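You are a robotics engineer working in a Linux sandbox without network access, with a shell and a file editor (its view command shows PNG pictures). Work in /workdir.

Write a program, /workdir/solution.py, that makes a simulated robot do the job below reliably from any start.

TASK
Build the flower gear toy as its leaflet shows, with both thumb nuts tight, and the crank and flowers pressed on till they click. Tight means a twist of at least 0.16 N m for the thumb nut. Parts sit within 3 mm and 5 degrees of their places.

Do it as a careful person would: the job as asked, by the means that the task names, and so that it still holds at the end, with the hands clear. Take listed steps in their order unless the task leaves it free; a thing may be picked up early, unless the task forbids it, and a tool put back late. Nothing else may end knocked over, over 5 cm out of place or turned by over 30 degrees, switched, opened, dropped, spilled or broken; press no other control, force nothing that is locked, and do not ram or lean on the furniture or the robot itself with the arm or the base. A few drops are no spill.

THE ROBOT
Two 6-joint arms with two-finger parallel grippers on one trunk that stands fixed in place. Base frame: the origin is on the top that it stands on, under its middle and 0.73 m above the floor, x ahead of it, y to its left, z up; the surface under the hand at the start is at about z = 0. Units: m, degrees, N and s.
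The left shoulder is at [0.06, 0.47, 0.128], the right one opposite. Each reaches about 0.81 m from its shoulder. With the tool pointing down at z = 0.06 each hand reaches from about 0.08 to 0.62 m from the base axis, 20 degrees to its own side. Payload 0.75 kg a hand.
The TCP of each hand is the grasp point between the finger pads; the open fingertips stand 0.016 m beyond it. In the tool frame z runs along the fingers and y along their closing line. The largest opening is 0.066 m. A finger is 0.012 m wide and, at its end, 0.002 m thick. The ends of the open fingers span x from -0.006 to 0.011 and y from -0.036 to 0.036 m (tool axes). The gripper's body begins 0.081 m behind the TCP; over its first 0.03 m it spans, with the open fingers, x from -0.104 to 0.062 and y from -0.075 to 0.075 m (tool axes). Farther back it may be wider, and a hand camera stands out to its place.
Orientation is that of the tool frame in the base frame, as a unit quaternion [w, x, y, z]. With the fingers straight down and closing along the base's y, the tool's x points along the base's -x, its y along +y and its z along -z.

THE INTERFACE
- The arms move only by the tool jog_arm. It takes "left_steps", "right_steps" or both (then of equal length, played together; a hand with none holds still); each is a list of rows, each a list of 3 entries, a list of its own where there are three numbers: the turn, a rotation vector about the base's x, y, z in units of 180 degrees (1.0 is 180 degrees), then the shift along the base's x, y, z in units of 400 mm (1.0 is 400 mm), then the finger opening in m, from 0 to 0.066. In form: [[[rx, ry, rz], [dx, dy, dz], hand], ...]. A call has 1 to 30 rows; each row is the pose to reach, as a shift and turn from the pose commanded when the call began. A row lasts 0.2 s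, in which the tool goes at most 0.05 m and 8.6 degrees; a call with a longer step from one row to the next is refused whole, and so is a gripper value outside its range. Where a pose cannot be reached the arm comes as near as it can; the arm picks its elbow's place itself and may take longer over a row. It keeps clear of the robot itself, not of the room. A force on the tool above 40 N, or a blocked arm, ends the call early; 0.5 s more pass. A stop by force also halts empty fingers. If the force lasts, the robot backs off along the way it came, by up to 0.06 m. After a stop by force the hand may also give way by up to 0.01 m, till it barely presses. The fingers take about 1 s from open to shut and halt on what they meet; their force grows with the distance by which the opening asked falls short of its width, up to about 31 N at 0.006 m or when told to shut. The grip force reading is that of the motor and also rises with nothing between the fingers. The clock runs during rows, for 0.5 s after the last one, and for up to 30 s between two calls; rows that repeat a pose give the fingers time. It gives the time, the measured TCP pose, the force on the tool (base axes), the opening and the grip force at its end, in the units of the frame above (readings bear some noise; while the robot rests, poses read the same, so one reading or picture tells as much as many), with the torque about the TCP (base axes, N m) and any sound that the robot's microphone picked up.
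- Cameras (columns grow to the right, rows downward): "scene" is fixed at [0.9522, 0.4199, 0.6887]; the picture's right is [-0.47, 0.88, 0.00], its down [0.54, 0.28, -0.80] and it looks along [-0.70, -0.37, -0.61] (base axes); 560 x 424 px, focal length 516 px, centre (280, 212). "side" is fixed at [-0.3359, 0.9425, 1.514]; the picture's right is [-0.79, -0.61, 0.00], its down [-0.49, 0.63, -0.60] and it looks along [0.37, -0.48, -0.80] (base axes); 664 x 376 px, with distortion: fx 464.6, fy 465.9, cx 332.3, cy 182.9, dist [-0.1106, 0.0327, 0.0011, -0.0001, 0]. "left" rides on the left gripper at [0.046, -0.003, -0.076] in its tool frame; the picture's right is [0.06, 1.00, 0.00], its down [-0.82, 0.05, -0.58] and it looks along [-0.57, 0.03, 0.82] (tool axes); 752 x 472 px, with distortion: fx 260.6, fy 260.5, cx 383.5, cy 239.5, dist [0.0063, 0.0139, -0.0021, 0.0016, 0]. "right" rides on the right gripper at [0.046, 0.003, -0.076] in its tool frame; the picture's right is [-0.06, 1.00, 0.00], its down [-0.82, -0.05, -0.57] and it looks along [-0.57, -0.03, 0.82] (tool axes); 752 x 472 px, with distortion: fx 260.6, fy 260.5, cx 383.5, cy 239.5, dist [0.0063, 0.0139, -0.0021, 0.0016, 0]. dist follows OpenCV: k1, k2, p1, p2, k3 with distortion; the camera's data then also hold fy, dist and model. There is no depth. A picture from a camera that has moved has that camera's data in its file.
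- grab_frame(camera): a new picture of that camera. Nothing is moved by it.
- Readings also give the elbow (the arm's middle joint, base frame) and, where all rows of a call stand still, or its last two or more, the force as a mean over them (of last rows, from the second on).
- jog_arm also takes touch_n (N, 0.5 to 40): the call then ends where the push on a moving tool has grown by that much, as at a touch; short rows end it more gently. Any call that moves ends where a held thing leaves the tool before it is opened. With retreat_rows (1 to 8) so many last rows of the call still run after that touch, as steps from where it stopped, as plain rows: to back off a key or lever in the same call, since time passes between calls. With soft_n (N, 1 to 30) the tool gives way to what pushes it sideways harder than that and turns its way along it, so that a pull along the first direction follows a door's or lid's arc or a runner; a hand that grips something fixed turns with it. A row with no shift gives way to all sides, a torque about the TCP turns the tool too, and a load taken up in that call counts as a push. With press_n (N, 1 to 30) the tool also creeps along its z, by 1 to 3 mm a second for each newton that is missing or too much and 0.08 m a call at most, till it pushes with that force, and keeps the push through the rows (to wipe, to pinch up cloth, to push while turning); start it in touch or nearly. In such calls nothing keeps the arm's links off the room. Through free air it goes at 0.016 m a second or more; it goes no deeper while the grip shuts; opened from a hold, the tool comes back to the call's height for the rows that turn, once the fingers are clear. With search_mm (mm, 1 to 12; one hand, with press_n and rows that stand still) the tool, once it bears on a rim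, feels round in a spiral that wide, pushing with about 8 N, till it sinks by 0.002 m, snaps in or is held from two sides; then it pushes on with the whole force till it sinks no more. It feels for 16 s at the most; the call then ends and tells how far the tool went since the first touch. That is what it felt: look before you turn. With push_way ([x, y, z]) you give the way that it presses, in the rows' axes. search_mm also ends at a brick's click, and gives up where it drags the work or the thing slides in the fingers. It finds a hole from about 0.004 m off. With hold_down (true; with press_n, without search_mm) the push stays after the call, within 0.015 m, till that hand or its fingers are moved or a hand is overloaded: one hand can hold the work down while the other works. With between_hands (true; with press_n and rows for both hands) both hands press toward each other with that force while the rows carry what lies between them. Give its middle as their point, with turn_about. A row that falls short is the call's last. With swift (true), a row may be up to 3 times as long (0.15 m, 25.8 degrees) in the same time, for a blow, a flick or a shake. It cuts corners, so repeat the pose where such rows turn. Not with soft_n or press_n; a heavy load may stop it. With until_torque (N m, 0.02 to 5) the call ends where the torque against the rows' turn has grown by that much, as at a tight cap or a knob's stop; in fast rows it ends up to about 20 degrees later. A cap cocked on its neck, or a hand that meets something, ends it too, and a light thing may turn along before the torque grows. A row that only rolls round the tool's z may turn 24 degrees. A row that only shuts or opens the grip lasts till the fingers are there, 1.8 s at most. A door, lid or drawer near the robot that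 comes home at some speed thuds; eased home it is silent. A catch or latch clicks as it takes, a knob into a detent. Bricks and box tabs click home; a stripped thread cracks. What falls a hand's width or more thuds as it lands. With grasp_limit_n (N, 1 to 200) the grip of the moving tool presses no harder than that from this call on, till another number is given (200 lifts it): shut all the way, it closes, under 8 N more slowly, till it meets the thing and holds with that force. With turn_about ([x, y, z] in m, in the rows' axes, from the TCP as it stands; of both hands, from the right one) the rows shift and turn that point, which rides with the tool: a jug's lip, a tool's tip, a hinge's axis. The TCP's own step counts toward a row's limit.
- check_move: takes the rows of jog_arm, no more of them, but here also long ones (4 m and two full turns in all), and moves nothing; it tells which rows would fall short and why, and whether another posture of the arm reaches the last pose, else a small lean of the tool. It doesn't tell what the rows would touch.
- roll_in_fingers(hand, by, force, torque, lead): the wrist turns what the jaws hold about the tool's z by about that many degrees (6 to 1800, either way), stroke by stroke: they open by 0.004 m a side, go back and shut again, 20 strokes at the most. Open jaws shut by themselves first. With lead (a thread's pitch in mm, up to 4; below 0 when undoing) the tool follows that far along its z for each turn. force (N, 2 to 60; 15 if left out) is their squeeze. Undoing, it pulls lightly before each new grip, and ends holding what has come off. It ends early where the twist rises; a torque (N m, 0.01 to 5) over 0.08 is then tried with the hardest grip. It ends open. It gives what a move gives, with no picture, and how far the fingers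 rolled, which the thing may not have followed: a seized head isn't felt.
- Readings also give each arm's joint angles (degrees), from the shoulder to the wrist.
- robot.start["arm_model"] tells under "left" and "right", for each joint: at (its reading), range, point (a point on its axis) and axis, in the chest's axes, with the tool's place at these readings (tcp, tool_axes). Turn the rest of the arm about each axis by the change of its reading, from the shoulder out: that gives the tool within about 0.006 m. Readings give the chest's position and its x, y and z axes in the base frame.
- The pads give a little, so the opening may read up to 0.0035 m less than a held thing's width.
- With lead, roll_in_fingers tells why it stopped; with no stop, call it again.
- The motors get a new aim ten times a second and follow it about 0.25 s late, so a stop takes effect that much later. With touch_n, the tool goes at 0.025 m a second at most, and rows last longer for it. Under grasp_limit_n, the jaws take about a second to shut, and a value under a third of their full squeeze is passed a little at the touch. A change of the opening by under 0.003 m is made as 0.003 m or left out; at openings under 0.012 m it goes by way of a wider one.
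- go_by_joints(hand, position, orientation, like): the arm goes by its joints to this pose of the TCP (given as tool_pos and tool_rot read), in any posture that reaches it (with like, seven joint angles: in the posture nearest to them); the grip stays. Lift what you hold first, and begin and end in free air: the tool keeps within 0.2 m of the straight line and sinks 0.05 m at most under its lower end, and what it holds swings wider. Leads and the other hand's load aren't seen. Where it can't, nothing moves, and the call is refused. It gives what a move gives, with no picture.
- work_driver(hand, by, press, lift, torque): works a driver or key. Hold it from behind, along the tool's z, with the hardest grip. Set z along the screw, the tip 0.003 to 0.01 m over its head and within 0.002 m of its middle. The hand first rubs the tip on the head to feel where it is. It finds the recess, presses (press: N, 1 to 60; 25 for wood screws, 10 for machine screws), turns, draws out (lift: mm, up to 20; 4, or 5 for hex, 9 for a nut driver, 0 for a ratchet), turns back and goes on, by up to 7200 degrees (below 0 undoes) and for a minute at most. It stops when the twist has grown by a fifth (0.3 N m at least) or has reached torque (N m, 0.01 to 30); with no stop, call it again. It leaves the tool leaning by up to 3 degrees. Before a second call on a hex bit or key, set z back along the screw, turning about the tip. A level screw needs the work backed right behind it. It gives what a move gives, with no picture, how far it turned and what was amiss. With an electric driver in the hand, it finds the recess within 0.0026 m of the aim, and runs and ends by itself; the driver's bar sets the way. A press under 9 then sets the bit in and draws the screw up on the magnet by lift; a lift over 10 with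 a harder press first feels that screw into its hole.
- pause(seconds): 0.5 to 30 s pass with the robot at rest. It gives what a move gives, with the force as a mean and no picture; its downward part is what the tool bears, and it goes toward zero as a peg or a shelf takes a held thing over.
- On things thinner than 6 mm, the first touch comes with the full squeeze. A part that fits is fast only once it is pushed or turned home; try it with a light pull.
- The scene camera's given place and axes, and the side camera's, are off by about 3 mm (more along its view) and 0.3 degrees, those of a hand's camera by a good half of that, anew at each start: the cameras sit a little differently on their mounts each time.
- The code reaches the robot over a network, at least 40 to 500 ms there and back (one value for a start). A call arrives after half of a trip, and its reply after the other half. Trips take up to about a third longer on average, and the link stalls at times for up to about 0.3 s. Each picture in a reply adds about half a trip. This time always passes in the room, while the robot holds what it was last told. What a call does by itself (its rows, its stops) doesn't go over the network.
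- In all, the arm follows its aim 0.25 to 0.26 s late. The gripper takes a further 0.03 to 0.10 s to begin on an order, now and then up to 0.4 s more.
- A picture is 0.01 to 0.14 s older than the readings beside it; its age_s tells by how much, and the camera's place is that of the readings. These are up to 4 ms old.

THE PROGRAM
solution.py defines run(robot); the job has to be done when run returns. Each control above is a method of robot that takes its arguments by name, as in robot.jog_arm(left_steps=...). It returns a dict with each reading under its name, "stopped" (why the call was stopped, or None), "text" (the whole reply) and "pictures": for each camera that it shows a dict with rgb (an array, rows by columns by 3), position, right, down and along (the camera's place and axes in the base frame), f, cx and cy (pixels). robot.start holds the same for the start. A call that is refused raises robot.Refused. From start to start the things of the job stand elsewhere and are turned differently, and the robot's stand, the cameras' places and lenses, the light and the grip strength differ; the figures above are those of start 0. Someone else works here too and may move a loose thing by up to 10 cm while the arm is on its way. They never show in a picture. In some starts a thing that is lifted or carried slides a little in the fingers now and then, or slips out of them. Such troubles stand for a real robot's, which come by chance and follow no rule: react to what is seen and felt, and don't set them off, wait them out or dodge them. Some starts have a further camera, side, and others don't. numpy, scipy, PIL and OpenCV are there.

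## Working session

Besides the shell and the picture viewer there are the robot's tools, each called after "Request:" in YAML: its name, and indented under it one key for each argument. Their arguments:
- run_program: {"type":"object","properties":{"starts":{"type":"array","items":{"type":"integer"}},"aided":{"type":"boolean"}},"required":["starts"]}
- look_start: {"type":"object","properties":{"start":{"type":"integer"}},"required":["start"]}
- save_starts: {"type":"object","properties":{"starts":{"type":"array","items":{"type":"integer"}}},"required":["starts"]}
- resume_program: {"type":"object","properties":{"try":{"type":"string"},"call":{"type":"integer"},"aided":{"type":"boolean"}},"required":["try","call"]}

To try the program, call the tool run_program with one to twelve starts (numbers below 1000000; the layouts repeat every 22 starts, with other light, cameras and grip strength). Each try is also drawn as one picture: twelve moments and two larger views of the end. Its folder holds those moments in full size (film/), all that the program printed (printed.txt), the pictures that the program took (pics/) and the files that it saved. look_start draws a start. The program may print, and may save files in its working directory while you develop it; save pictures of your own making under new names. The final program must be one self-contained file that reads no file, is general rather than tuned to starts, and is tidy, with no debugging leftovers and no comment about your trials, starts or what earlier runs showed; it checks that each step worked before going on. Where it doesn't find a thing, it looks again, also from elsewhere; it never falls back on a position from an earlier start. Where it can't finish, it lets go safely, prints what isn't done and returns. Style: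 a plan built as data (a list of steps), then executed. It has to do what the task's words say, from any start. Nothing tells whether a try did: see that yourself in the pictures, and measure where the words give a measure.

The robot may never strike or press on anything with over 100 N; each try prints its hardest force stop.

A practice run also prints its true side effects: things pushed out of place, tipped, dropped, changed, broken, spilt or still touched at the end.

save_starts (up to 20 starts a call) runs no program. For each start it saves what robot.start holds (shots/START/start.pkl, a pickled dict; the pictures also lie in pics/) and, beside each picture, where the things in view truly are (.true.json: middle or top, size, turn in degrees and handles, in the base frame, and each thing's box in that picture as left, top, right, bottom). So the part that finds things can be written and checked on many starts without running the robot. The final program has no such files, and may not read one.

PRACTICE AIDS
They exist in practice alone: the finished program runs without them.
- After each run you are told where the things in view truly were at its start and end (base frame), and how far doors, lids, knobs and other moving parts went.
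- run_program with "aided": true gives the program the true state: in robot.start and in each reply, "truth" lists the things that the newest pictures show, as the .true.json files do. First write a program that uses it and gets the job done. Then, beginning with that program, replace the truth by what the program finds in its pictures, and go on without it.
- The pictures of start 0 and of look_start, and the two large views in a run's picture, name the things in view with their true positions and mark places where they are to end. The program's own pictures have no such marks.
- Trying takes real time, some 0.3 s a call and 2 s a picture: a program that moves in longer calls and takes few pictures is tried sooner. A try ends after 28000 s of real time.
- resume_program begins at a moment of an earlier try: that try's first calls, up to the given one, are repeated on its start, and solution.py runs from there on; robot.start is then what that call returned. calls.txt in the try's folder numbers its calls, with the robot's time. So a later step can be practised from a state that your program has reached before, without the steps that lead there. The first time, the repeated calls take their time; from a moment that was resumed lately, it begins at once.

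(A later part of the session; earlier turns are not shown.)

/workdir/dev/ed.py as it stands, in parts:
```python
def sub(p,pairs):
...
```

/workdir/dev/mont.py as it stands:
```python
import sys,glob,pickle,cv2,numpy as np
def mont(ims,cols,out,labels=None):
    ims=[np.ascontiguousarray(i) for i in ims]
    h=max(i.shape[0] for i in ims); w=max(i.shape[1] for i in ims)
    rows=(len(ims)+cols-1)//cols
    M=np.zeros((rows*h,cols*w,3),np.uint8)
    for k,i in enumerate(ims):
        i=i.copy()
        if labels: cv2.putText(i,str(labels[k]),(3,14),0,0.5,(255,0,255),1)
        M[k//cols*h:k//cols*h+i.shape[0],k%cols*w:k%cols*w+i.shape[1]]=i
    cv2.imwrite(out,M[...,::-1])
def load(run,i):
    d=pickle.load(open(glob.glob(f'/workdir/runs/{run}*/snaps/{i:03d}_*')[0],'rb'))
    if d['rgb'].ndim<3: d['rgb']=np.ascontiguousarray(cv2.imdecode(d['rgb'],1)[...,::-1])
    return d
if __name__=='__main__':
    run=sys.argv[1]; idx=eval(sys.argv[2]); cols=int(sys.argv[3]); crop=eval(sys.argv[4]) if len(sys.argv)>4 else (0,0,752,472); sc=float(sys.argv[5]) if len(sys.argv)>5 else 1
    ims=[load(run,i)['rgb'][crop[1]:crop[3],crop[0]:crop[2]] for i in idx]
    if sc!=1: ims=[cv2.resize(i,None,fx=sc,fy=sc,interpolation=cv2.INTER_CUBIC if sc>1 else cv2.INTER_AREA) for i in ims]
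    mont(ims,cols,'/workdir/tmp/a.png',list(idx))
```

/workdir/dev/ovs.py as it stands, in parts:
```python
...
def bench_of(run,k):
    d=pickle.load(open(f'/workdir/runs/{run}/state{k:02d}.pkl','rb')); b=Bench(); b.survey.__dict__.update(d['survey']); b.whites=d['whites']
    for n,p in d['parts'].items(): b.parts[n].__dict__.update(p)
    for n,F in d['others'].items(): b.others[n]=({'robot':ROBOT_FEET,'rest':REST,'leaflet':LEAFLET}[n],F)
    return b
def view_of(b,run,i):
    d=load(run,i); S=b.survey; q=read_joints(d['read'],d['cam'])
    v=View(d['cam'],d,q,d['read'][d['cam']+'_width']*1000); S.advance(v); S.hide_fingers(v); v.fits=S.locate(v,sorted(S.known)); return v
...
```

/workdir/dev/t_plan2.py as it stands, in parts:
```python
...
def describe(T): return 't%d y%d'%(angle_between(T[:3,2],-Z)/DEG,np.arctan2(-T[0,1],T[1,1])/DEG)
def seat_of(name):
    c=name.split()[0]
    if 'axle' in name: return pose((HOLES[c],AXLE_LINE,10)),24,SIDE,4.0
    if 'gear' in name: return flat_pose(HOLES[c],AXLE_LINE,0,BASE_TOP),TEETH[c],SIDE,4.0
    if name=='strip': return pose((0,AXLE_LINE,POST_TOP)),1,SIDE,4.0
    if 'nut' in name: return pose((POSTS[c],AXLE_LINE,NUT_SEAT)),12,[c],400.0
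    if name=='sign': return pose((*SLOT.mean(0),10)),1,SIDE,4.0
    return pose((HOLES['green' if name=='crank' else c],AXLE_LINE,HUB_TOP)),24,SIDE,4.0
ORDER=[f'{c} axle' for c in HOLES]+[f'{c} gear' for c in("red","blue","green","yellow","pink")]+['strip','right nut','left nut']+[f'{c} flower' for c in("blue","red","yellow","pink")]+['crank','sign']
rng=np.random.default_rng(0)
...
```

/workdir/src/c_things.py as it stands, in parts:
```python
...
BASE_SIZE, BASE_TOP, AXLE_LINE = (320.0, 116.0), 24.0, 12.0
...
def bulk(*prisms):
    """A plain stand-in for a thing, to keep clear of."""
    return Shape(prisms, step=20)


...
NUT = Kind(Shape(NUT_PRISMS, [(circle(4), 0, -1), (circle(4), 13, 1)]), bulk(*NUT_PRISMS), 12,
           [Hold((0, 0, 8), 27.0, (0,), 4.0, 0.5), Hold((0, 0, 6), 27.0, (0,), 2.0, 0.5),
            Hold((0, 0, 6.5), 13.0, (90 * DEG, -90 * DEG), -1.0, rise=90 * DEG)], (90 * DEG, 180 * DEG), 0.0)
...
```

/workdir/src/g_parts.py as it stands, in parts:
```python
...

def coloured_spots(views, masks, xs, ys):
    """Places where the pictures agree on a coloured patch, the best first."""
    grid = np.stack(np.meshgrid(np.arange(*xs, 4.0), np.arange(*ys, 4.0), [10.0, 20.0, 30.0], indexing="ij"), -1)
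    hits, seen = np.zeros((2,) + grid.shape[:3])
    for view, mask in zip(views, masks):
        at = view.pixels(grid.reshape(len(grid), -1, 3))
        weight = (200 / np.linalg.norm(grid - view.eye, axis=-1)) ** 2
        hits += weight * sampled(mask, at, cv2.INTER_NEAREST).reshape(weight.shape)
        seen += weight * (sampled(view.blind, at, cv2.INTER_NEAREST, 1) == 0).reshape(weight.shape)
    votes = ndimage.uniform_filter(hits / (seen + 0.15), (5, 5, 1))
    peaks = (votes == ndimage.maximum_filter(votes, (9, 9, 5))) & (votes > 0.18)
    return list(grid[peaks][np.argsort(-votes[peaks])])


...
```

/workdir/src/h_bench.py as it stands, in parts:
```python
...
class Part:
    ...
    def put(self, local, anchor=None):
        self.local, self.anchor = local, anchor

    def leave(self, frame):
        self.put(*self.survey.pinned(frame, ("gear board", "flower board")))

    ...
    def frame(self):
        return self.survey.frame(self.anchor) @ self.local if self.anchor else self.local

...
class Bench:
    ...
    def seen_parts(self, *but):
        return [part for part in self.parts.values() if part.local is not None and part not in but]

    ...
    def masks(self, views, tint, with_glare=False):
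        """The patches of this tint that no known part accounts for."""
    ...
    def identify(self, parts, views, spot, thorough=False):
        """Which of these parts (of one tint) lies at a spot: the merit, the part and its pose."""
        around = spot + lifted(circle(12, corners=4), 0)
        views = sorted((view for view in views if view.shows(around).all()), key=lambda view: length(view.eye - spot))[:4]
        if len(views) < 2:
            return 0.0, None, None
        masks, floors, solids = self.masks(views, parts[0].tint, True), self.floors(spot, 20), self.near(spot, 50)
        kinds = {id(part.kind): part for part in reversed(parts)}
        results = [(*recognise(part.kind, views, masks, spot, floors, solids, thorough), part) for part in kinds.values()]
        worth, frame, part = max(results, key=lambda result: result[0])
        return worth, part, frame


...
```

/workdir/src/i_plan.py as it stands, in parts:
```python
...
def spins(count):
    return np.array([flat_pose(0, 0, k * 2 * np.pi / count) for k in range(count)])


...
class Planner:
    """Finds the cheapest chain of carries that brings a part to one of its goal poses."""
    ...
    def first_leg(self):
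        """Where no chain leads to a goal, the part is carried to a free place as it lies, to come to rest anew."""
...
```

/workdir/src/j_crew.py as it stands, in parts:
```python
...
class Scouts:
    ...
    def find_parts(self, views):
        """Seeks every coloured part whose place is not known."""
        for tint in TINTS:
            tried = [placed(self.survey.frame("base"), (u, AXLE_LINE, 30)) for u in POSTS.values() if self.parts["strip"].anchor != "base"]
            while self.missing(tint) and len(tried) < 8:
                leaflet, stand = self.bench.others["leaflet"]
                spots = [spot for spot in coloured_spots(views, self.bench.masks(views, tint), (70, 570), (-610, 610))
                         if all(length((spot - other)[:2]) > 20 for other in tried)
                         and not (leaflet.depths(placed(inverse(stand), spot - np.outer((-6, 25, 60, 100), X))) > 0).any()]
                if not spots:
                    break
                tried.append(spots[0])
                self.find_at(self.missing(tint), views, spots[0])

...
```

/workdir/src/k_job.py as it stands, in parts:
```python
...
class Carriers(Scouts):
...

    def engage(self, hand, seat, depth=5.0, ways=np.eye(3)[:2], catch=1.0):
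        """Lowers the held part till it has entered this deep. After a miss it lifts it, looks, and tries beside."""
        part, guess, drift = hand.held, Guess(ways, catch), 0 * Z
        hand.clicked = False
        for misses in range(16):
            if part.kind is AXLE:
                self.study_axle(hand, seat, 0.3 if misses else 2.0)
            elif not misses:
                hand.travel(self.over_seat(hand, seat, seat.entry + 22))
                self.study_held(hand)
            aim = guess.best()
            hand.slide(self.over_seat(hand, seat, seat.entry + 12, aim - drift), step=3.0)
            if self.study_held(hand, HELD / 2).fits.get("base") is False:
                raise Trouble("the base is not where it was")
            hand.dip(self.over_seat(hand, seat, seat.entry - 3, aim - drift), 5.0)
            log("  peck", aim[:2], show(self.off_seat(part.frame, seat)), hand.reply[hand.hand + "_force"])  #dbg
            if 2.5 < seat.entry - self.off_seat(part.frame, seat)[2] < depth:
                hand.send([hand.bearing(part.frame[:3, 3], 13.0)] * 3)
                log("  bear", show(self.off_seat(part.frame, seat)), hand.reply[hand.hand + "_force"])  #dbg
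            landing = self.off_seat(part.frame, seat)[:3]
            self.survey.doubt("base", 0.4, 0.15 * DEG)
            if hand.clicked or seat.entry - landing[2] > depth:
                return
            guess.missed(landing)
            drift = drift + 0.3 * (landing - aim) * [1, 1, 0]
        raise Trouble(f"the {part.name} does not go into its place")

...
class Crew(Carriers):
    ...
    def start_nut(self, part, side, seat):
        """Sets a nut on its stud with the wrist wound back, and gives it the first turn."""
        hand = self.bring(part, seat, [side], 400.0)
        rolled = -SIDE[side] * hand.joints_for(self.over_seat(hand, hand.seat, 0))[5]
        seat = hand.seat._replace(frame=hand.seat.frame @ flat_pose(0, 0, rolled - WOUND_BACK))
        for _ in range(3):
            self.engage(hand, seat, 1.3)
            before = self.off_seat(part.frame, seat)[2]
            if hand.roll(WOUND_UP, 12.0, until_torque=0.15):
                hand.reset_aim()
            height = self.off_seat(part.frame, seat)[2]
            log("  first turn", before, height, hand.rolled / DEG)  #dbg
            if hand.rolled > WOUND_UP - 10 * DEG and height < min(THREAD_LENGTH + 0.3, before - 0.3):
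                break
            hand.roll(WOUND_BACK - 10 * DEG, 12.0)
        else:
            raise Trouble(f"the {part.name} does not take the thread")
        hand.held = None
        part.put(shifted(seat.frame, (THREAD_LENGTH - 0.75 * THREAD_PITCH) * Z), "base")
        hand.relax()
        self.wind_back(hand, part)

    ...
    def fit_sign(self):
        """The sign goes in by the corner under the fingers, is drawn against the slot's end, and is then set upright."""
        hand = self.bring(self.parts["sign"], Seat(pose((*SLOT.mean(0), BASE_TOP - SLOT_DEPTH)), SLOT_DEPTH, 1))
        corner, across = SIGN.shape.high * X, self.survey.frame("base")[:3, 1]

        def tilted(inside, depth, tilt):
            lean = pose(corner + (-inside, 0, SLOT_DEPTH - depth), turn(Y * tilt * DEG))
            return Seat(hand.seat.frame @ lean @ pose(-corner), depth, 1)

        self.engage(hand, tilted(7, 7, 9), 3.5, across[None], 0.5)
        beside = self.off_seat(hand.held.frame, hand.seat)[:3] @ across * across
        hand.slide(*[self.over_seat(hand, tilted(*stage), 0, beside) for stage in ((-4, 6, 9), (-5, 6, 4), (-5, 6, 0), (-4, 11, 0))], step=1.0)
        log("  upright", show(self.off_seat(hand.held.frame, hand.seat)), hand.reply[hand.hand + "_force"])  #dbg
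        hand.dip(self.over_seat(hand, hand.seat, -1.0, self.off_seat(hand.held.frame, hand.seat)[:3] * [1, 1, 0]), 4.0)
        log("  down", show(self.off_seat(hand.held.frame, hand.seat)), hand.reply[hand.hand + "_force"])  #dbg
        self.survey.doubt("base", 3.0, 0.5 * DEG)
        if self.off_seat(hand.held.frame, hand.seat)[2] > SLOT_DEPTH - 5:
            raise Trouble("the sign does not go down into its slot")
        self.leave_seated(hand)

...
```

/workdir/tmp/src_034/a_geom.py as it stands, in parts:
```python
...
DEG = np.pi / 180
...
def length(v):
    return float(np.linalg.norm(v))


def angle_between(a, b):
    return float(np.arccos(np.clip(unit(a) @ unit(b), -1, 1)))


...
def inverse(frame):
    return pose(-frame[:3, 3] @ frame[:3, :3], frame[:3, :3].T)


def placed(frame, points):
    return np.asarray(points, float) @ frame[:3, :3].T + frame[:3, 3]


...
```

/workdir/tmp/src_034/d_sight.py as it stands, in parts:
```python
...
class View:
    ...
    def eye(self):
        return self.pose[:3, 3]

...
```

```bash
cd /workdir/dev && python3 - <<'E'
from ed import sub
sub('k_job.py',[("def engage(self, hand, seat, depth=5.0, ways=np.eye(3)[:2], catch=1.0):","def engage(self, hand, seat, depth=5.0, stray=3.8, ways=np.eye(3)[:2], catch=1.0):"),
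("if hand.clicked or seat.entry - landing[2] > depth:","if hand.clicked or seat.entry - landing[2] > depth and length(landing[:2]) < stray:"),
("self.engage(hand, seat, 1.3)","self.engage(hand, seat, 1.3, 2.5)"),
("self.engage(hand, tilted(7, 7, 9), 3.5, across[None], 0.5)","self.engage(hand, tilted(7, 7, 9), 3.5, 5.0, across[None], 0.5)")])
sub('g_parts.py',[('''def coloured_spots(views, masks, xs, ys):
    """Places where the pictures agree on a coloured patch, the best first."""
    grid = np.stack(np.meshgrid(np.arange(*xs, 4.0), np.arange(*ys, 4.0), [10.0, 20.0, 30.0], indexing="ij"), -1)
''','''def coloured_spots(views, masks, base):
    """Places over the table or the base where the pictures agree on a coloured patch, the best first."""
    grid = np.stack(np.meshgrid(np.arange(70, 570, 4.0), np.arange(-610, 610, 4.0), [10.0, 20.0, 30.0], indexing="ij"), -1)
    grid[(np.abs(placed(inverse(base), grid)[..., :2]) < np.array(BASE_SIZE) / 2).all(-1), 2] += BASE_TOP
''')])
sub('j_crew.py',[("coloured_spots(views, self.bench.masks(views, tint), (70, 570), (-610, 610))","coloured_spots(views, self.bench.masks(views, tint), self.survey.frame(\"base\"))")])
sub('h_bench.py',[('''        kinds = {id(part.kind): part for part in reversed(parts)}
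''','''        if BASE_TOP in floors:
            floors += [placed(part.frame, part.kind.bulk.corners[0])[:, 2].max() for part in self.seen_parts() if part.anchor == "base"]
        kinds = {id(part.kind): part for part in reversed(parts)}
''')])
E
cat > t_62.py <<'E'
from ovs import *
import i_plan,time,g_parts
from t_plan2 import seat_of,describe
i_plan.log=print
run='037_start62'; b=bench_of(run,13); p=b.parts['left nut']; p.put(None)
for i in range(28,35): view_of(b,run,i)
V=[view_of(b,run,i) for i in range(35,43)]
spots=coloured_spots(V,b.masks(V,'yellow'),b.survey.frame('base')); print(spots)
for spot in spots[:2]:
  for extra in ([],[46,47,48],[49,50,51]):
    W=V+[view_of(b,run,i) for i in extra]
    for th in (False,True):
        w,_,F=b.identify([p],W,spot,th); print(spot,extra,th,w,F is not None and (placed(F,NUT.shape.middle),angle_between(F[:3,2],Z)/DEG))
        if w>0.48: G=F
p.leave(G); F,n,fit,lean=seat_of('left nut')
leg=Planner(b,p,b.survey.frame('base')@F@spins(n),fit,lean).first_leg()
print(leg and (leg.hand,leg.grip.hold.width,describe(leg.start@leg.grip.tool),leg.end[:3,3],describe(leg.end@leg.grip.tool),leg.opening,leg.last))
E
python3 t_62.py
```

```text
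[array([290., 102.,  54.])]
[290. 102.  54.] [] False 0.6505206373610137 (array([287.68, 105.87,  56.73]), 43.724840943808054)
[290. 102.  54.] [] True 0.6529428636401415 (array([287.69, 105.86,  56.73]), 43.70435718068831)
[290. 102.  54.] [46, 47, 48] False 0.5195429871716413 (array([287.71, 106.14,  57.2 ]), 44.54246827803228)
[290. 102.  54.] [46, 47, 48] True 0.6157744505915299 (array([287.62, 105.93,  56.94]), 43.93997690334241)
[290. 102.  54.] [49, 50, 51] False 0.6487788894466554 (array([287.65, 105.95,  56.89]), 43.59370720109416)
[290. 102.  54.] [49, 50, 51] True 0.6564785622015641 (array([287.66, 105.94,  56.89]), 43.574682552981734)
  plan 6.4 1 legs, checks 2
('left', 27.0, 't43 y-146', array([294.69, 111.06,  44.4 ]), 't0 y-36', (40.0, 35.0), True)
```

```bash
cd /workdir && L=runs/036_start59/log.txt; awk '/STEP 5 /,/STEP 6 /' $L | grep -v "look" | cut -c1-150 | head -40; awk '/STEP 6 /,/STEP 7 /' $L | grep -v "look" | cut -c1-150 | head -70
```

```text
STEP 5 fit_axle ['pink'] call 162 t 308.0 real 388 cpu 25
  plan 4.8 1 legs, checks 3
 leg left hold 6.0 from [232.73 253.98   6.  ] tilt9 yaw-57 to [288.98 -58.56  10.  ] tilt9 yaw-28 (19.0, 14.0)
  before 0.39 [-0.84  1.13 -0.05  0.43  0.13 -0.16]
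  grasp [ 0.27 -0.75 -1.21 -0.03 -0.11  0.23] width 4.7 6.0
  tip -1.4 0.87 27
  peck [-0. -0.] [ 0.43  0.05  8.12 -0.   -0.05 -0.04] [-3.3, 8.3, 0.4]
  down [ 0.89 -0.77 -0.35 -0.1  -0.15 -0.15] [-5.1, 10.6, 5.3]
  seated 0.27 [ 0.27  0.8  -0.94  1.09 -0.09 -0.07]
  inspected 0.33 [-0.45  2.51 -0.39  5.23  0.35  5.9 ]
TROUBLE fit_axle ('pink',) call 183 the pink axle is not right in its place 
  plan 4.3 1 legs, checks 9
 leg right hold 6.0 from [288.37 -55.89   9.61] tilt5 yaw97 to [288.83 -58.35  10.  ] tilt0 yaw16 (19.0, 14.0)
  before 0.62 [ 0.31 -0.09  0.02  0.32 -0.25 -0.1 ]
  grasp [ 0.35  0.42 -0.12  0.08  0.04  0.  ] width 4.3 6.0
  tip 1.0 0.72 26
  peck [-0. -0.] [ 0.28 -0.85 12.74 -0.08 -0.02  0.13] [-0.5, -2.6, 10.6]
  tip 0.0 0.63 26
  peck [-0.   0.3] [-0.81  0.39 12.36  0.09  0.01  0.28] [-0.3, -0.8, 12.3]
  tip 0.4 0.73 26
  peck [0.3 0.3] [ 0.35 -0.12  6.94 -0.1   0.08 -0.12] [-1.1, -2.1, 2.6]
  down [ 0.12  0.47  4.64  0.42 -0.2   0.15] [-2.4, -4.2, 14.8]
  down [ 0.05  0.63  3.88  0.32 -0.13  0.15] [-0.8, -1.6, 12.7]
  down [-0.06  0.56  2.71  0.16 -0.06  0.16] [-5.3, -9.7, 9.8]
  seated 0.32 [-0.54  0.64 -0.27  1.87  0.22 -0.22]
  inspected 0.64 [ 0.41 -0.07 -0.88 -0.46 -0.32  2.86]
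STEP 6 fit_gear ['red'] call 237 t 443.6 real 563 cpu 28
STEP 6 fit_gear ['red'] call 237 t 443.6 real 563 cpu 28
  plan 4.1 1 legs, checks 2
 leg left hold 14.0 from [375.21 439.52  17.38] tilt0 yaw-5 to [285.24  78.09  24.  ] tilt0 yaw-16 (27.0, 22.0)
  before 0.63 [-1.33  0.29 -0.65 -0.11  0.2   0.22]
  grasp [ 1.59 -0.79 -0.17 -0.2   0.11  0.26] width 12.6 14.0
  held 0.73 [-0.19 -0.03 -0.28  0.29 -0.25  0.26]
  held 0.66 [ 0.    0.02  0.03  0.06  0.04 -0.  ]
  peck [-0. -0.] [ 0.58 -1.14 19.48 -0.22 -0.16  0.07] [-2.4, 5.8, 12.3]
  held 0.68 [-0.04  0.    0.07 -0.04 -0.05 -0.05]
  peck [-0.   0.3] [ 0.55 -0.82 19.21 -0.38 -0.02 -0.03] [-2.8, 5.4, 12.4]
  held 0.67 [ 0.03  0.01 -0.05  0.05  0.03 -0.03]
  peck [-0.3  0.3] [ 0.18 -0.93 19.4  -0.27 -0.36 -0.24] [-3.0, 5.5, 11.0]
  held 0.69 [-0.01  0.01 -0.02 -0.15 -0.09 -0.09]
  peck [-0.3  0.6] [-0.65  0.87 19.72 -0.33 -0.05 -0.28] [-2.9, 3.0, 10.4]
  held 0.68 [-0.02  0.02  0.03  0.03  0.04 -0.02]
  peck [-0.   0.3] [ 0.16  0.81 19.2  -0.13 -0.21 -0.09] [-0.6, 0.3, 11.2]
  held 0.67 [ 0.13  0.03 -0.46 -0.22  0.34 -1.52]
  peck [-0.9 -0.3] [ 0.15 -0.42 19.13 -0.33 -0.31 -0.38] [-1.6, 3.7, 12.2]
  held 0.69 [-0.04  0.05 -0.12 -0.18 -0.08 -0.36]
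  peck [-1.2 -0.3] [-0.87 -0.67 19.48 -0.24 -0.14 -0.14] [0.0, 0.5, 12.1]
  held 0.70 [-0.   -0.    0.01 -0.01 -0.06 -0.06]
  peck [1.2 0.6] [ 0.67  1.05 19.53 -0.27 -0.35  0.15] [-2.8, 5.3, 11.9]
  held 0.70 [ 0.01 -0.    0.01  0.1   0.16 -0.06]
  peck [-1.5  0.3] [-1.5   0.46 19.49 -0.38 -0.25 -0.01] [-0.6, 2.8, 12.4]
  held 0.67 [ 0.   -0.03 -0.05  0.02 -0.07 -0.04]
  peck [1.8 0.3] [ 0.5  -0.23 19.49 -0.39 -0.06 -0.36] [-2.2, 2.2, 12.3]
  held 0.67 [-0.    0.01 -0.04  0.01 -0.1  -0.02]
  peck [1.8 0.3] [ 1.36 -0.04 19.36 -0.44 -0.12 -0.29] [-3.2, 3.3, 10.7]
  held 0.69 [ 0.   -0.01  0.02 -0.03  0.05 -0.09]
  peck [-1.5 -1.2] [-0.77 -0.65 19.34 -0.04 -0.18 -0.02] [-4.0, 5.2, 10.7]
  held 0.68 [ 0.01  0.02 -0.01 -0.18  0.1  -0.08]
  peck [-0.3  2.1] [ 0.43  2.   19.55 -0.37 -0.15 -0.27] [-3.3, 5.7, 10.4]
  held 0.69 [-0.01 -0.    0.05  0.12 -0.06 -0.06]
  peck [-1.5 -1.8] [-0.72 -1.6  19.62 -0.3  -0.22 -0.03] [1.4, -0.1, 12.2]
  held 0.69 [-0.01  0.01 -0.04 -0.09 -0.04 -0.04]
  peck [2.1 0.6] [ 2.45  0.43 19.53 -0.19 -0.29 -0.13] [-2.0, 4.7, 12.1]
  held 0.68 [-0.01  0.    0.04  0.   -0.   -0.05]
  peck [-1.5  1.8] [-2.15  1.77 19.55 -0.37 -0.11 -0.08] [-0.3, 1.3, 13.8]
TROUBLE fit_gear ('red',) call 293 the red gear does not go into its place 
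  held 0.72 [ 0.07  0.   -0.17 -0.13  0.29 -0.1 ]
  laid at 1.0018345429250015 [0.2, -4.8, 12.2]
  lies 0.13 [ 0.12 -0.72  0.23 -1.74  0.73 -3.01]
spot [150.12   0.17  18.03] 0.45 red gear (array([145.13,  -0.38,  18.13]), 0)
  plan 4.1 1 legs, checks 2
 leg left hold 14.0 from [145.06  -0.38   1.13] tilt0 yaw-73 to [285.41  78.28  24.  ] tilt0 yaw-16 (27.0, 22.0)
  before 0.69 [-0.33 -0.39  0.17 -0.74 -0.15  0.01]
  grasp [-0.77 -0.36  0.23 -0.08 -0.12  0.02] width 12.6 14.0
  held 0.70 [-0.43  0.09  0.14 -0.12  0.33 -0.01]
  held 0.68 [ 0.   -0.01  0.06  0.05  0.08 -0.  ]
  peck [-0. -0.] [-0.81  1.01 10.76  0.44  0.19  0.17] [-0.1, 0.2, 3.2]
  down [-0.49  0.35 -0.12 -0.05 -0.12 -0.06] [-1.6, 4.5, 8.8]
  seated 0.66 [-0.08 -0.08  0.24 -0.37 -0.13  0.16]
STEP 7 fit_gear ['blue'] call 339 t 653.5 real 909 cpu 44
```

```bash
cd /workdir && L=runs/036_start59/log.txt; awk '/STEP 6 /,/STEP 7 /' $L | grep -E "look|again" | cut -c1-100 | tr '\n' ';'; cd dev; python3 - <<'E'
import pickle,glob
for i in list(range(50,60))+list(range(68,82)):
    d=pickle.load(open(glob.glob(f'/workdir/runs/036_start59/snaps/{i:03d}_*')[0],'rb'))
    print(i,d['cam'],d['read'][d['cam']+'_tool_pos'],[(t['name'][-8:],t['centre'],t['yaw'],t['tilt']) for t in d['truth'] if 'red hub' in t['name'] or 'base' in t['name']])
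E
```

```text
  look 86 {} -1;  look 87 {'base': True, 'gear b': True, 'strip': True} 2.6;  look 88 {'base': True, 'gear b': True, 'strip': True} 2.8;  look 89 {'base': True, 'gear b': True, 'strip': True} 3.1;  look 90 {'base': True, 'gear b': True, 'strip': True} 0.1;  look 91 {'base': True, 'gear b': True, 'strip': True} 0.6;  look 92 {'base': True, 'gear b': True, 'strip': True} 1.8;  look 93 {'base': True, 'gear b': True, 'strip': True} 1.8;  look 94 {'base': True, 'gear b': True, 'strip': True} 2.3;  look 95 {'base': True, 'gear b': True, 'strip': True} 1.9;  look 96 {'base': True, 'gear b': True, 'strip': True} 0.5;  look 97 {'base': True, 'gear b': True, 'strip': True} 0.2;  look 98 {'base': True, 'gear b': True, 'strip': True} 0.9;  look 99 {'base': True, 'gear b': True, 'strip': True} 0.7;  look 100 {'base': True, 'gear b': True, 'strip': True} 0.4;  look 101 {'base': True, 'gear b': True, 'strip': True} 0.6;  look 102 {'base': True, 'gear b': True, 'strip': True} 0.3;  look 103 {'base': True, 'gear b': True, 'strip': True} 0.3;  look 104 {'base': True} 0.2;  look 105 {'base': True} 0.4;  look 106 {'base': True} 4.7;  look 107 {'base': True, 'flower': True, 'strip': True} 8.5;  look 108 {'base': True, 'gear b': True, 'strip': True} 13.2;  look 109 {'base': True, 'flower': True, 'gear b': True, 'strip': True} 3.3;  look 110 {'gear b': True, 'strip': True} 3.9;  look 111 {'base': True, 'gear b': True, 'strip': True} 2.2;  look 112 {'base': True, 'flower': True, 'gear b': True, 'strip': True} 3.6;  look 113 {'base': True, 'gear b': True, 'strip': True} 2.0;  look 114 {'base': True, 'gear b': True} 4.7;  look 115 {'base': True, 'gear b': True, 'strip': True} 7.7;  look 116 {'base': True, 'gear b': True, 'strip': True} 4.4;  look 117 {'base': True} 0.3;  look 118 {'base':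 True, 'gear b': True, 'strip': True} 2.1;  look 119 {'base': True, 'gear b': True, 'strip': True} 1.2;  look 120 {'base': True, 'gear b': True, 'strip': True} 0.4;50 left [0.2892, 0.0406, 0.079] [('toy base', [0.273, 0.035, 0.027], -89.0, 0), ('hub gear', [0.375, 0.439, 0.034], 103.0, 0)]
51 left [0.287, 0.0287, 0.0721] [('toy base', [0.273, 0.035, 0.027], -89.0, 0), ('hub gear', [0.375, 0.439, 0.034], 103.0, 0)]
52 left [0.2862, 0.0284, 0.0777] [('toy base', [0.273, 0.035, 0.027], -89.0, 0), ('hub gear', [0.375, 0.439, 0.034], 103.0, 0)]
53 left [0.2301, 0.2931, 0.0721] [('toy base', [0.273, 0.035, 0.027], -89.0, 0), ('hub gear', [0.375, 0.439, 0.034], 103.0, 0)]
54 left [0.2884, -0.0046, 0.079] [('toy base', [0.273, 0.035, 0.027], -89.0, 0), ('hub gear', [0.375, 0.439, 0.034], 103.0, 0)]
55 left [0.2871, -0.0154, 0.0727] [('toy base', [0.273, 0.035, 0.027], -89.0, 0), ('hub gear', [0.375, 0.439, 0.034], 103.0, 0)]
56 left [0.2874, -0.0163, 0.0773] [('toy base', [0.273, 0.035, 0.027], -89.0, 0), ('hub gear', [0.375, 0.439, 0.034], 103.0, 0)]
57 left [0.2847, 0.0617, 0.1949] [('toy base', [0.273, 0.035, 0.027], -89.0, 0), ('hub gear', [0.375, 0.439, 0.034], 103.0, 0)]
58 left [0.2962, -0.0135, 0.0972] [('toy base', [0.273, 0.035, 0.027], -89.0, 0), ('hub gear', [0.375, 0.439, 0.034], 103.0, 0)]
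59 left [0.2834, -0.0068, 0.0964] [('toy base', [0.273, 0.035, 0.027], -89.0, 0), ('hub gear', [0.375, 0.439, 0.034], 103.0, 0)]
68 left [0.3547, 0.1486, 0.1919] [('toy base', [0.273, 0.035, 0.027], -89.0, 0), ('hub gear', [0.375, 0.439, 0.034], 103.0, 0)]
69 left [0.2767, 0.1985, 0.1935] [('toy base', [0.273, 0.035, 0.027], -89.0, 0), ('hub gear', [0.375, 0.439, 0.034], 103.0, 0)]
70 left [0.1605, 0.1311, 0.194] [('toy base', [0.273, 0.035, 0.027], -89.0, 0), ('hub gear', [0.375, 0.439, 0.034], 103.0, 0)]
71 left [0.1648, 0.3283, 0.1891] [('toy base', [0.273, 0.035, 0.027], -89.0, 0), ('hub gear', [0.375, 0.439, 0.034], 103.0, 0)]
72 left [0.2749, 0.3254, 0.1923] [('toy base', [0.273, 0.035, 0.027], -89.0, 0), ('hub gear', [0.375, 0.439, 0.034], 103.0, 0)]
73 left [0.3658, 0.3278, 0.1909] [('toy base', [0.273, 0.035, 0.027], -89.0, 0), ('hub gear', [0.375, 0.439, 0.034], 103.0, 0)]
74 left [0.297, 0.4468, 0.1905] [('toy base', [0.273, 0.035, 0.027], -89.0, 0), ('hub gear', [0.375, 0.439, 0.034], 103.0, 0)]
75 right [0.2878, -0.0632, 0.0737] [('toy base', [0.273, 0.035, 0.027], -89.0, 0), ('hub gear', [0.375, 0.439, 0.034], 103.0, 0)]
76 right [0.287, -0.0511, 0.0783] [('toy base', [0.273, 0.035, 0.027], -89.0, 0), ('hub gear', [0.375, 0.439, 0.034], 103.0, 0)]
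77 right [0.2908, -0.0619, 0.0713] [('toy base', [0.273, 0.035, 0.027], -89.0, 0), ('hub gear', [0.375, 0.439, 0.034], 103.0, 0)]
78 right [0.2875, -0.0517, 0.079] [('toy base', [0.273, 0.035, 0.027], -89.0, 0), ('hub gear', [0.375, 0.439, 0.034], 103.0, 0)]
79 right [0.2894, -0.0611, 0.0722] [('toy base', [0.273, 0.035, 0.027], -89.0, 0), ('hub gear', [0.375, 0.439, 0.034], 103.0, 0)]
80 right [0.2851, -0.0498, 0.0797] [('toy base', [0.273, 0.035, 0.027], -89.0, 0), ('hub gear', [0.375, 0.439, 0.034], 103.0, 0)]
81 right [0.2902, -0.0609, 0.0711] [('toy base', [0.273, 0.035, 0.027], -89.0, 0), ('hub gear', [0.375, 0.439, 0.034], 103.0, 0)]
```

```bash
cd /workdir/dev; python3 - <<'E'
import pickle,glob
for i in [86,87,88,89,103,104,105,106,117,118,119,120]:
    d=pickle.load(open(glob.glob(f'/workdir/runs/036_start59/snaps/{i:03d}_*')[0],'rb'))
    print(i,d['cam'],d['read'][d['cam']+'_tool_pos'],[(t['name'][-8:],t['centre'],t['yaw'],t['tilt']) for t in d['truth'] if 'red hub' in t['name'] or 'base' in t['name']])
E
python3 mont.py 036_start59 "[86,88,89,105,118,119]" 3 "(126,0,626,330)" 1.0; cat ../src/e_survey.py
```

```text
86 left [0.3779, 0.4388, 0.0763] [('toy base', [0.273, 0.035, 0.027], -89.0, 0), ('hub gear', [0.375, 0.439, 0.034], 103.0, 0)]
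87 left [0.2835, 0.0769, 0.0958] [('toy base', [0.273, 0.035, 0.027], -89.0, 0), ('hub gear', [0.283, 0.077, 0.083], 91.0, 0)]
88 left [0.2847, 0.0776, 0.0851] [('toy base', [0.273, 0.035, 0.027], -89.0, 0), ('hub gear', [0.284, 0.078, 0.071], 91.0, 0)]
89 left [0.2843, 0.078, 0.0874] [('toy base', [0.273, 0.035, 0.027], -89.0, 0), ('hub gear', [0.284, 0.078, 0.075], 91.0, 0)]
103 left [0.2825, 0.0818, 0.0864] [('toy base', [0.273, 0.035, 0.027], -89.0, 0), ('hub gear', [0.282, 0.082, 0.074], 91.0, 1)]
104 left [0.1483, -0.0014, 0.0523] [('toy base', [0.273, 0.035, 0.027], -89.0, 0), ('hub gear', [0.149, 0.0, 0.039], 32.0, 1)]
105 left [0.148, -0.0013, 0.0616] [('toy base', [0.273, 0.035, 0.027], -89.0, 0), ('hub gear', [0.142, -0.001, 0.02], 34.0, 1)]
106 left [0.1565, -0.0046, 0.0916] [('toy base', [0.273, 0.035, 0.027], -89.0, 0), ('hub gear', [0.143, -0.001, 0.017], 34.0, 0)]
117 left [0.1415, -0.0016, 0.0615] [('toy base', [0.273, 0.035, 0.027], -89.0, 0), ('hub gear', [0.143, -0.001, 0.017], 34.0, 0)]
118 left [0.2884, 0.0781, 0.0942] [('toy base', [0.273, 0.035, 0.027], -89.0, 0), ('hub gear', [0.286, 0.079, 0.081], 91.0, 1)]
119 left [0.2874, 0.0772, 0.0865] [('toy base', [0.273, 0.035, 0.027], -89.0, 0), ('hub gear', [0.285, 0.078, 0.073], 91.0, 1)]
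120 left [0.2855, 0.0758, 0.0861] [('toy base', [0.273, 0.035, 0.027], -89.0, 0), ('hub gear', [0.284, 0.077, 0.041], 91.0, 0)]
from d_sight import *


# ---------------------------------------------------------------- where the hands and the fixtures truly are

class Fixture:
    """A flat thing on the table whose edges tell a camera where it is."""

    def __init__(self, size, foot, top, colour, holes=()):
        self.size, self.top, self.colour = size, top, np.float32(colour)
        outlines = [(oblong(*size), 4.0, 1)] + [(hole, 1.5, -1) for hole in holes]
        parts = [(lifted(at, top), lifted(way, 0) * sense, np.full(len(at), (top - foot) * (sense > 0)))
                 for outline, step, sense in outlines for at, way, _ in [along_outline(outline, step)]]
        self.points, self.ways, self.drops = (np.concatenate(column) for column in zip(*parts))

    def edges(self, view, frame):
        """Edge points with their directions and numbers. A side face in view shows at its top or at its foot."""
        points, ways = placed(frame, self.points), self.ways @ frame[:3, :3].T
        feet = points - self.drops[:, None] * Z
        faced = (self.drops > 0) & ((np.cross(ways, Z) * (view.eye - points)).sum(1) > 0)
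        along = unit(view.pixels(points + 0.1 * ways) - view.pixels(points))
        apart = np.abs((along[:, ::-1] * [-1, 1] * (view.pixels(feet) - view.pixels(points))).sum(1))
        tops, both = np.flatnonzero(~faced | (apart > 4) | (apart < 0.5)), np.flatnonzero(faced & (apart > 4))
        numbers = np.r_[tops, both]
        return np.r_[self.points[tops], self.points[both] - self.drops[both, None] * Z], self.ways[numbers], numbers


WARM, PALE = (1, 0, -0.7), (0, 0.3, 0.7)
FIXTURES = {
    "base": Fixture(BASE_SIZE, 0, BASE_TOP, WARM, [SLOT] + [circle(3.1, (u, AXLE_LINE)) for u in HOLES.values()]),
    "gear board": Fixture(BOARD_SIZE, 0, BOARD_TOP, WARM),
    "flower board": Fixture(BOARD_SIZE, 0, BOARD_TOP, WARM),
    "strip": Fixture(STRIP_SIZE, REST_TOP, REST_TOP + STRIP_THICK, PALE, STRIP_HOLES),
}
OFFSET, FLEX, STAND, LOCAL, MOUNT = slice(0, 6), slice(6, 12), slice(12, 15), slice(15, 21), slice(21, 27)
ARM_SPREAD = np.r_[[2.5 * DEG] * 6, [0.15 * DEG] * 6, [1.5] * 3, [0.3] * 3, [0.07 * DEG] * 3, [2.0] * 3, [0.2 * DEG] * 3]


class Survey:
    """One Kalman filter for each arm's errors, its camera's seat, and the fixtures' places."""

    def __init__(self):
        self.slots, self.known = {}, set()
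        spreads = []
        for name in list(SIDE) + list(FIXTURES):
            spread = ARM_SPREAD if name in SIDE else [30.0, 30.0, 0.2]
            self.slots[name] = np.arange(len(spread)) + len(spreads)
            spreads += list(spread)
        self.state, self.cover = np.zeros(len(spreads)), np.diag(np.square(spreads))
        self.last_seen_from = {hand: 0 * Z for hand in SIDE}

    def frame(self, name):
        return flat_pose(*self.state[self.slots[name]])

    def doubt(self, name, shift, yaw):
        slot = self.slots[name]
        self.cover[slot, slot] += np.square([shift, shift, yaw])

    def put(self, name, x, y, yaw):
        slot = self.slots[name]
        self.state[slot] = x, y, yaw
        self.cover[slot, :] = self.cover[:, slot] = 0
        self.doubt(name, 20.0, 0.1)
        self.known.add(name)

    def pinned(self, frame, names=FIXTURES):
        """A pose in the frame of the nearest fixture, so that it follows when that one is measured anew."""
        name = min(self.known & set(names), key=lambda name: length((self.frame(name) - frame)[:2, 3]), default=None)
        return (inverse(self.frame(name)) @ frame if name else frame), name

    def offsets(self, hand):
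        return self.state[self.slots[hand]][OFFSET]

    def _bend(self, hand, joints):
        errors = self.state[self.slots[hand]]
        return errors[OFFSET] + errors[FLEX] * (gravity_load(*forward(hand, joints)) - USUAL_LOAD)

    def _local(self, hand):
        return nudged(np.eye(4), self.state[self.slots[hand]][LOCAL])

    def mount(self, hand):
        return nudged(CAMERA_SEAT[hand], self.state[self.slots[hand]][MOUNT])

    def tool(self, hand, joints):
        """The tool's true pose at these readings."""
        tool = forward(hand, joints + self._bend(hand, joints))[0]
        return shifted(tool, self.state[self.slots[hand]][STAND]) @ self._local(hand)

    def joints_for(self, hand, tool):
        """The readings at which the tool truly has this pose; NaN out of reach."""
        true = backward(hand, shifted(tool @ inverse(self._local(hand)), -self.state[self.slots[hand]][STAND]))
        return true if np.isnan(true).any() else true - self._bend(hand, true - self.offsets(hand))

    def _camera_slope(self, view):
        """How the camera shifts and turns with each entry of the state."""
        tool = self.tool(view.hand, view.joints)
        view.pose = tool @ self.mount(view.hand)
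        _, points, lines = forward(view.hand, view.joints + self._bend(view.hand, view.joints))
        joints = jacobian(view.eye, points, lines)
        own = np.kron(np.eye(2), tool[:3, :3])
        local = own.copy()
        local[:3, 3:] = -cross_matrix(view.eye - tool[:3, 3]) @ tool[:3, :3]
        slope = np.zeros((6, len(self.state)))
        load = gravity_load(*forward(view.hand, view.joints)) - USUAL_LOAD
        slope[:, self.slots[view.hand]] = np.c_[joints, joints * load, np.eye(6)[:, :3], local, own]
        return slope

    def _fixture_slope(self, name, slope, points, view, camera):
        rows = -twist_slope(slope, points, view.eye) @ camera
        rows[:, self.slots[name]] += twist_slope(slope, points, self.frame(name)[:3, 3])[:, [0, 1, 5]]
        return rows

    def advance(self, view, strain=1.0):
        """The local error fades with the way gone since the last picture."""
        tool = forward(view.hand, view.joints)[0]
        marker = tool[:3, 3] + 100 * tool[:3, 0]
        keep = 0.9 * np.exp(-length(marker - self.last_seen_from[view.hand]) / 80)
        self.last_seen_from[view.hand] = marker
        slot = self.slots[view.hand][LOCAL]
        self.state[slot] *= keep
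        self.cover[slot, :] *= keep
        self.cover[:, slot] *= keep
        self.cover[slot, slot] += ARM_SPREAD[LOCAL] ** 2 * (strain ** 2 - keep ** 2)
        view.pose = self.tool(view.hand, view.joints) @ self.mount(view.hand)

    def hide_fingers(self, view):
        fingers, tool = np.zeros_like(view.blind), view.pose @ inverse(self.mount(view.hand))
        for hull in finger_hulls(view.width):
            view.paint(fingers, placed(tool, hull))
        fingers[int(0.8 * len(fingers)):] = 1
        view.blind |= cv2.dilate(fingers, np.ones((5, 5)))

    def seat_camera(self, view):
        """Fits the fingers' edges, which tells how the camera sits on the hand. Gives the share that fits."""
        points, ways = finger_edges(view.width)
        image, slot = -16 * np.sqrt(np.maximum(view.rgb.max(2), 1, dtype=np.float32)), self.slots[view.hand][MOUNT]
        before, prior = self.state.copy(), np.linalg.inv(self.cover)
        for reach in shrinking(25):
            view.pose = self.mount(view.hand)
            edges = Edges(view, image, points, ways, reach)
            for _ in range(3):
                gaps, slope, at = edges.misfit(points)
                rows = np.zeros((len(gaps), len(before)))
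                rows[:, slot] = -twist_slope(slope, at, view.eye)
                weighted = rows.T * robust_weights(gaps, reach / 2.5)
                information = prior + weighted @ rows
                self.state += np.linalg.solve(information, weighted @ gaps + prior @ (before - self.state))
                view.pose = self.mount(view.hand)
        if edges.share() > 0.6:
            self.cover = np.linalg.inv(information)
        else:
            self.state = before
        return edges.share()

    def _match(self, view, name, reach, blind):
        frame, fixture = self.frame(name), FIXTURES[name]
        points, ways, numbers = fixture.edges(view, frame)
        edges = Edges(view, view.rgb @ fixture.colour, placed(frame, points), ways @ frame[:3, :3].T, reach, blind=blind)
        return edges, points, numbers

    def _reach(self, view, name, blind):
        """How far from the model its edges may lie in the picture; None if too little of it is in view."""
        edges, points, _ = self._match(view, name, 2, blind)
        if edges.open.sum() < 20:
            return None
        edges.found = edges.open
        _, slope, points = edges.misfit(placed(self.frame(name), points))
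        rows = self._fixture_slope(name, slope, points, view, self._camera_slope(view))
        return float(np.clip(3 * np.sqrt(np.percentile(((rows @ self.cover) * rows).sum(1), 75)), 3, 30))

    def _share(self, view, name, blind):
        """The share of the edges that lie in their places. The base's short ends have to fit by themselves."""
        edges, _, numbers = self._match(view, name, 2, blind)
        shown, fitting = set(numbers[edges.open]), set(numbers[edges.found & (np.abs(edges.offsets) < 1)])
        ends = set(np.flatnonzero(np.abs(FIXTURES[name].points[:, 0]) > BASE_SIZE[0] / 2 - 0.1))
        return min(len(fitting) / max(len(shown), 1), (len(fitting & ends) + 5) / (len(shown & ends) + 3))

    def locate(self, view, names, blind=None):
        """Fits the fixtures' edges in a picture. Tells for each one in view whether it did fit."""
        reaches = {name: reach for name in names for reach in [self._reach(view, name, blind)] if reach}
        if not reaches:
            return {}
        before, prior = self.state.copy(), np.linalg.inv(self.cover)
        for reach in shrinking(max(reaches.values())):
            matches = {name: self._match(view, name, reach, blind) for name in reaches}
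            for _ in range(3):
                camera = self._camera_slope(view)
                information, pull = prior.copy(), prior @ (before - self.state)
                for name, (edges, points, _) in matches.items():
                    gaps, slope, points = edges.misfit(placed(self.frame(name), points))
                    rows = self._fixture_slope(name, slope, points, view, camera)
                    weighted = rows.T * robust_weights(gaps, reach / 2.5) * np.minimum(edges.strength[edges.found] / 12, 1)
                    information += weighted @ rows
                    pull += weighted @ gaps
                self.state += np.linalg.solve(information, pull)
            self._camera_slope(view)
        shares = {name: self._share(view, name, blind) for name in reaches}
        view.surprise, view.shares = float((self.state - before) @ prior @ (self.state - before)), shares  #dbg
        worst = min(shares, key=shares.get)
        if shares[worst] > 0.5:
            self.cover = np.linalg.inv(information)
            return dict.fromkeys(shares, True)
        self.state = before
        self._camera_slope(view)
        return {worst: False, **self.locate(view, set(reaches) - {worst}, blind)}


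def oblong_in(view, size, top, colour, near, span, yaws):
    """The place and yaw at which a level oblong stands out most from its surroundings, by a colour."""
    cell, rim = 2.0, 8.0
    image, seen = view.rgb @ np.float32(colour), (view.blind == 0).astype(np.float32)
    inner = tuple(int(side / cell) | 1 for side in size)
    bands = [tuple(side + int(grow * rim / cell) for side in inner) for grow in (-2, 0, 2)]
    extent = [np.arange(-half, half + 1, cell) for half in np.array(size) / 2 + span + rim]
    grid = np.stack([*np.meshgrid(*extent), np.full((len(extent[1]), len(extent[0])), top)], -1)
    best = (-np.inf, None)
    for yaw in yaws:
        points = placed(flat_pose(*near, yaw), grid)
        at = view.pixels(points)
        weight = sampled(seen, at)
        sums = [cv2.boxFilter(np.dstack([sampled(image, at) * weight, weight]), -1, band, normalize=False,
                              borderType=cv2.BORDER_CONSTANT) for band in bands]
        inside, outside = sums[1] - sums[0], sums[2] - sums[1]
        score = inside[..., 0] / (inside[..., 1] + 50) - outside[..., 0] / (outside[..., 1] + 1)
        score[(np.abs(points[..., :2] - near) > span).any(-1)] = -np.inf
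        index = np.unravel_index(np.argmax(score), score.shape)
        best = max(best, (score[index], (*points[index][:2], yaw)), key=lambda entry: entry[0])
    return best[1]
```

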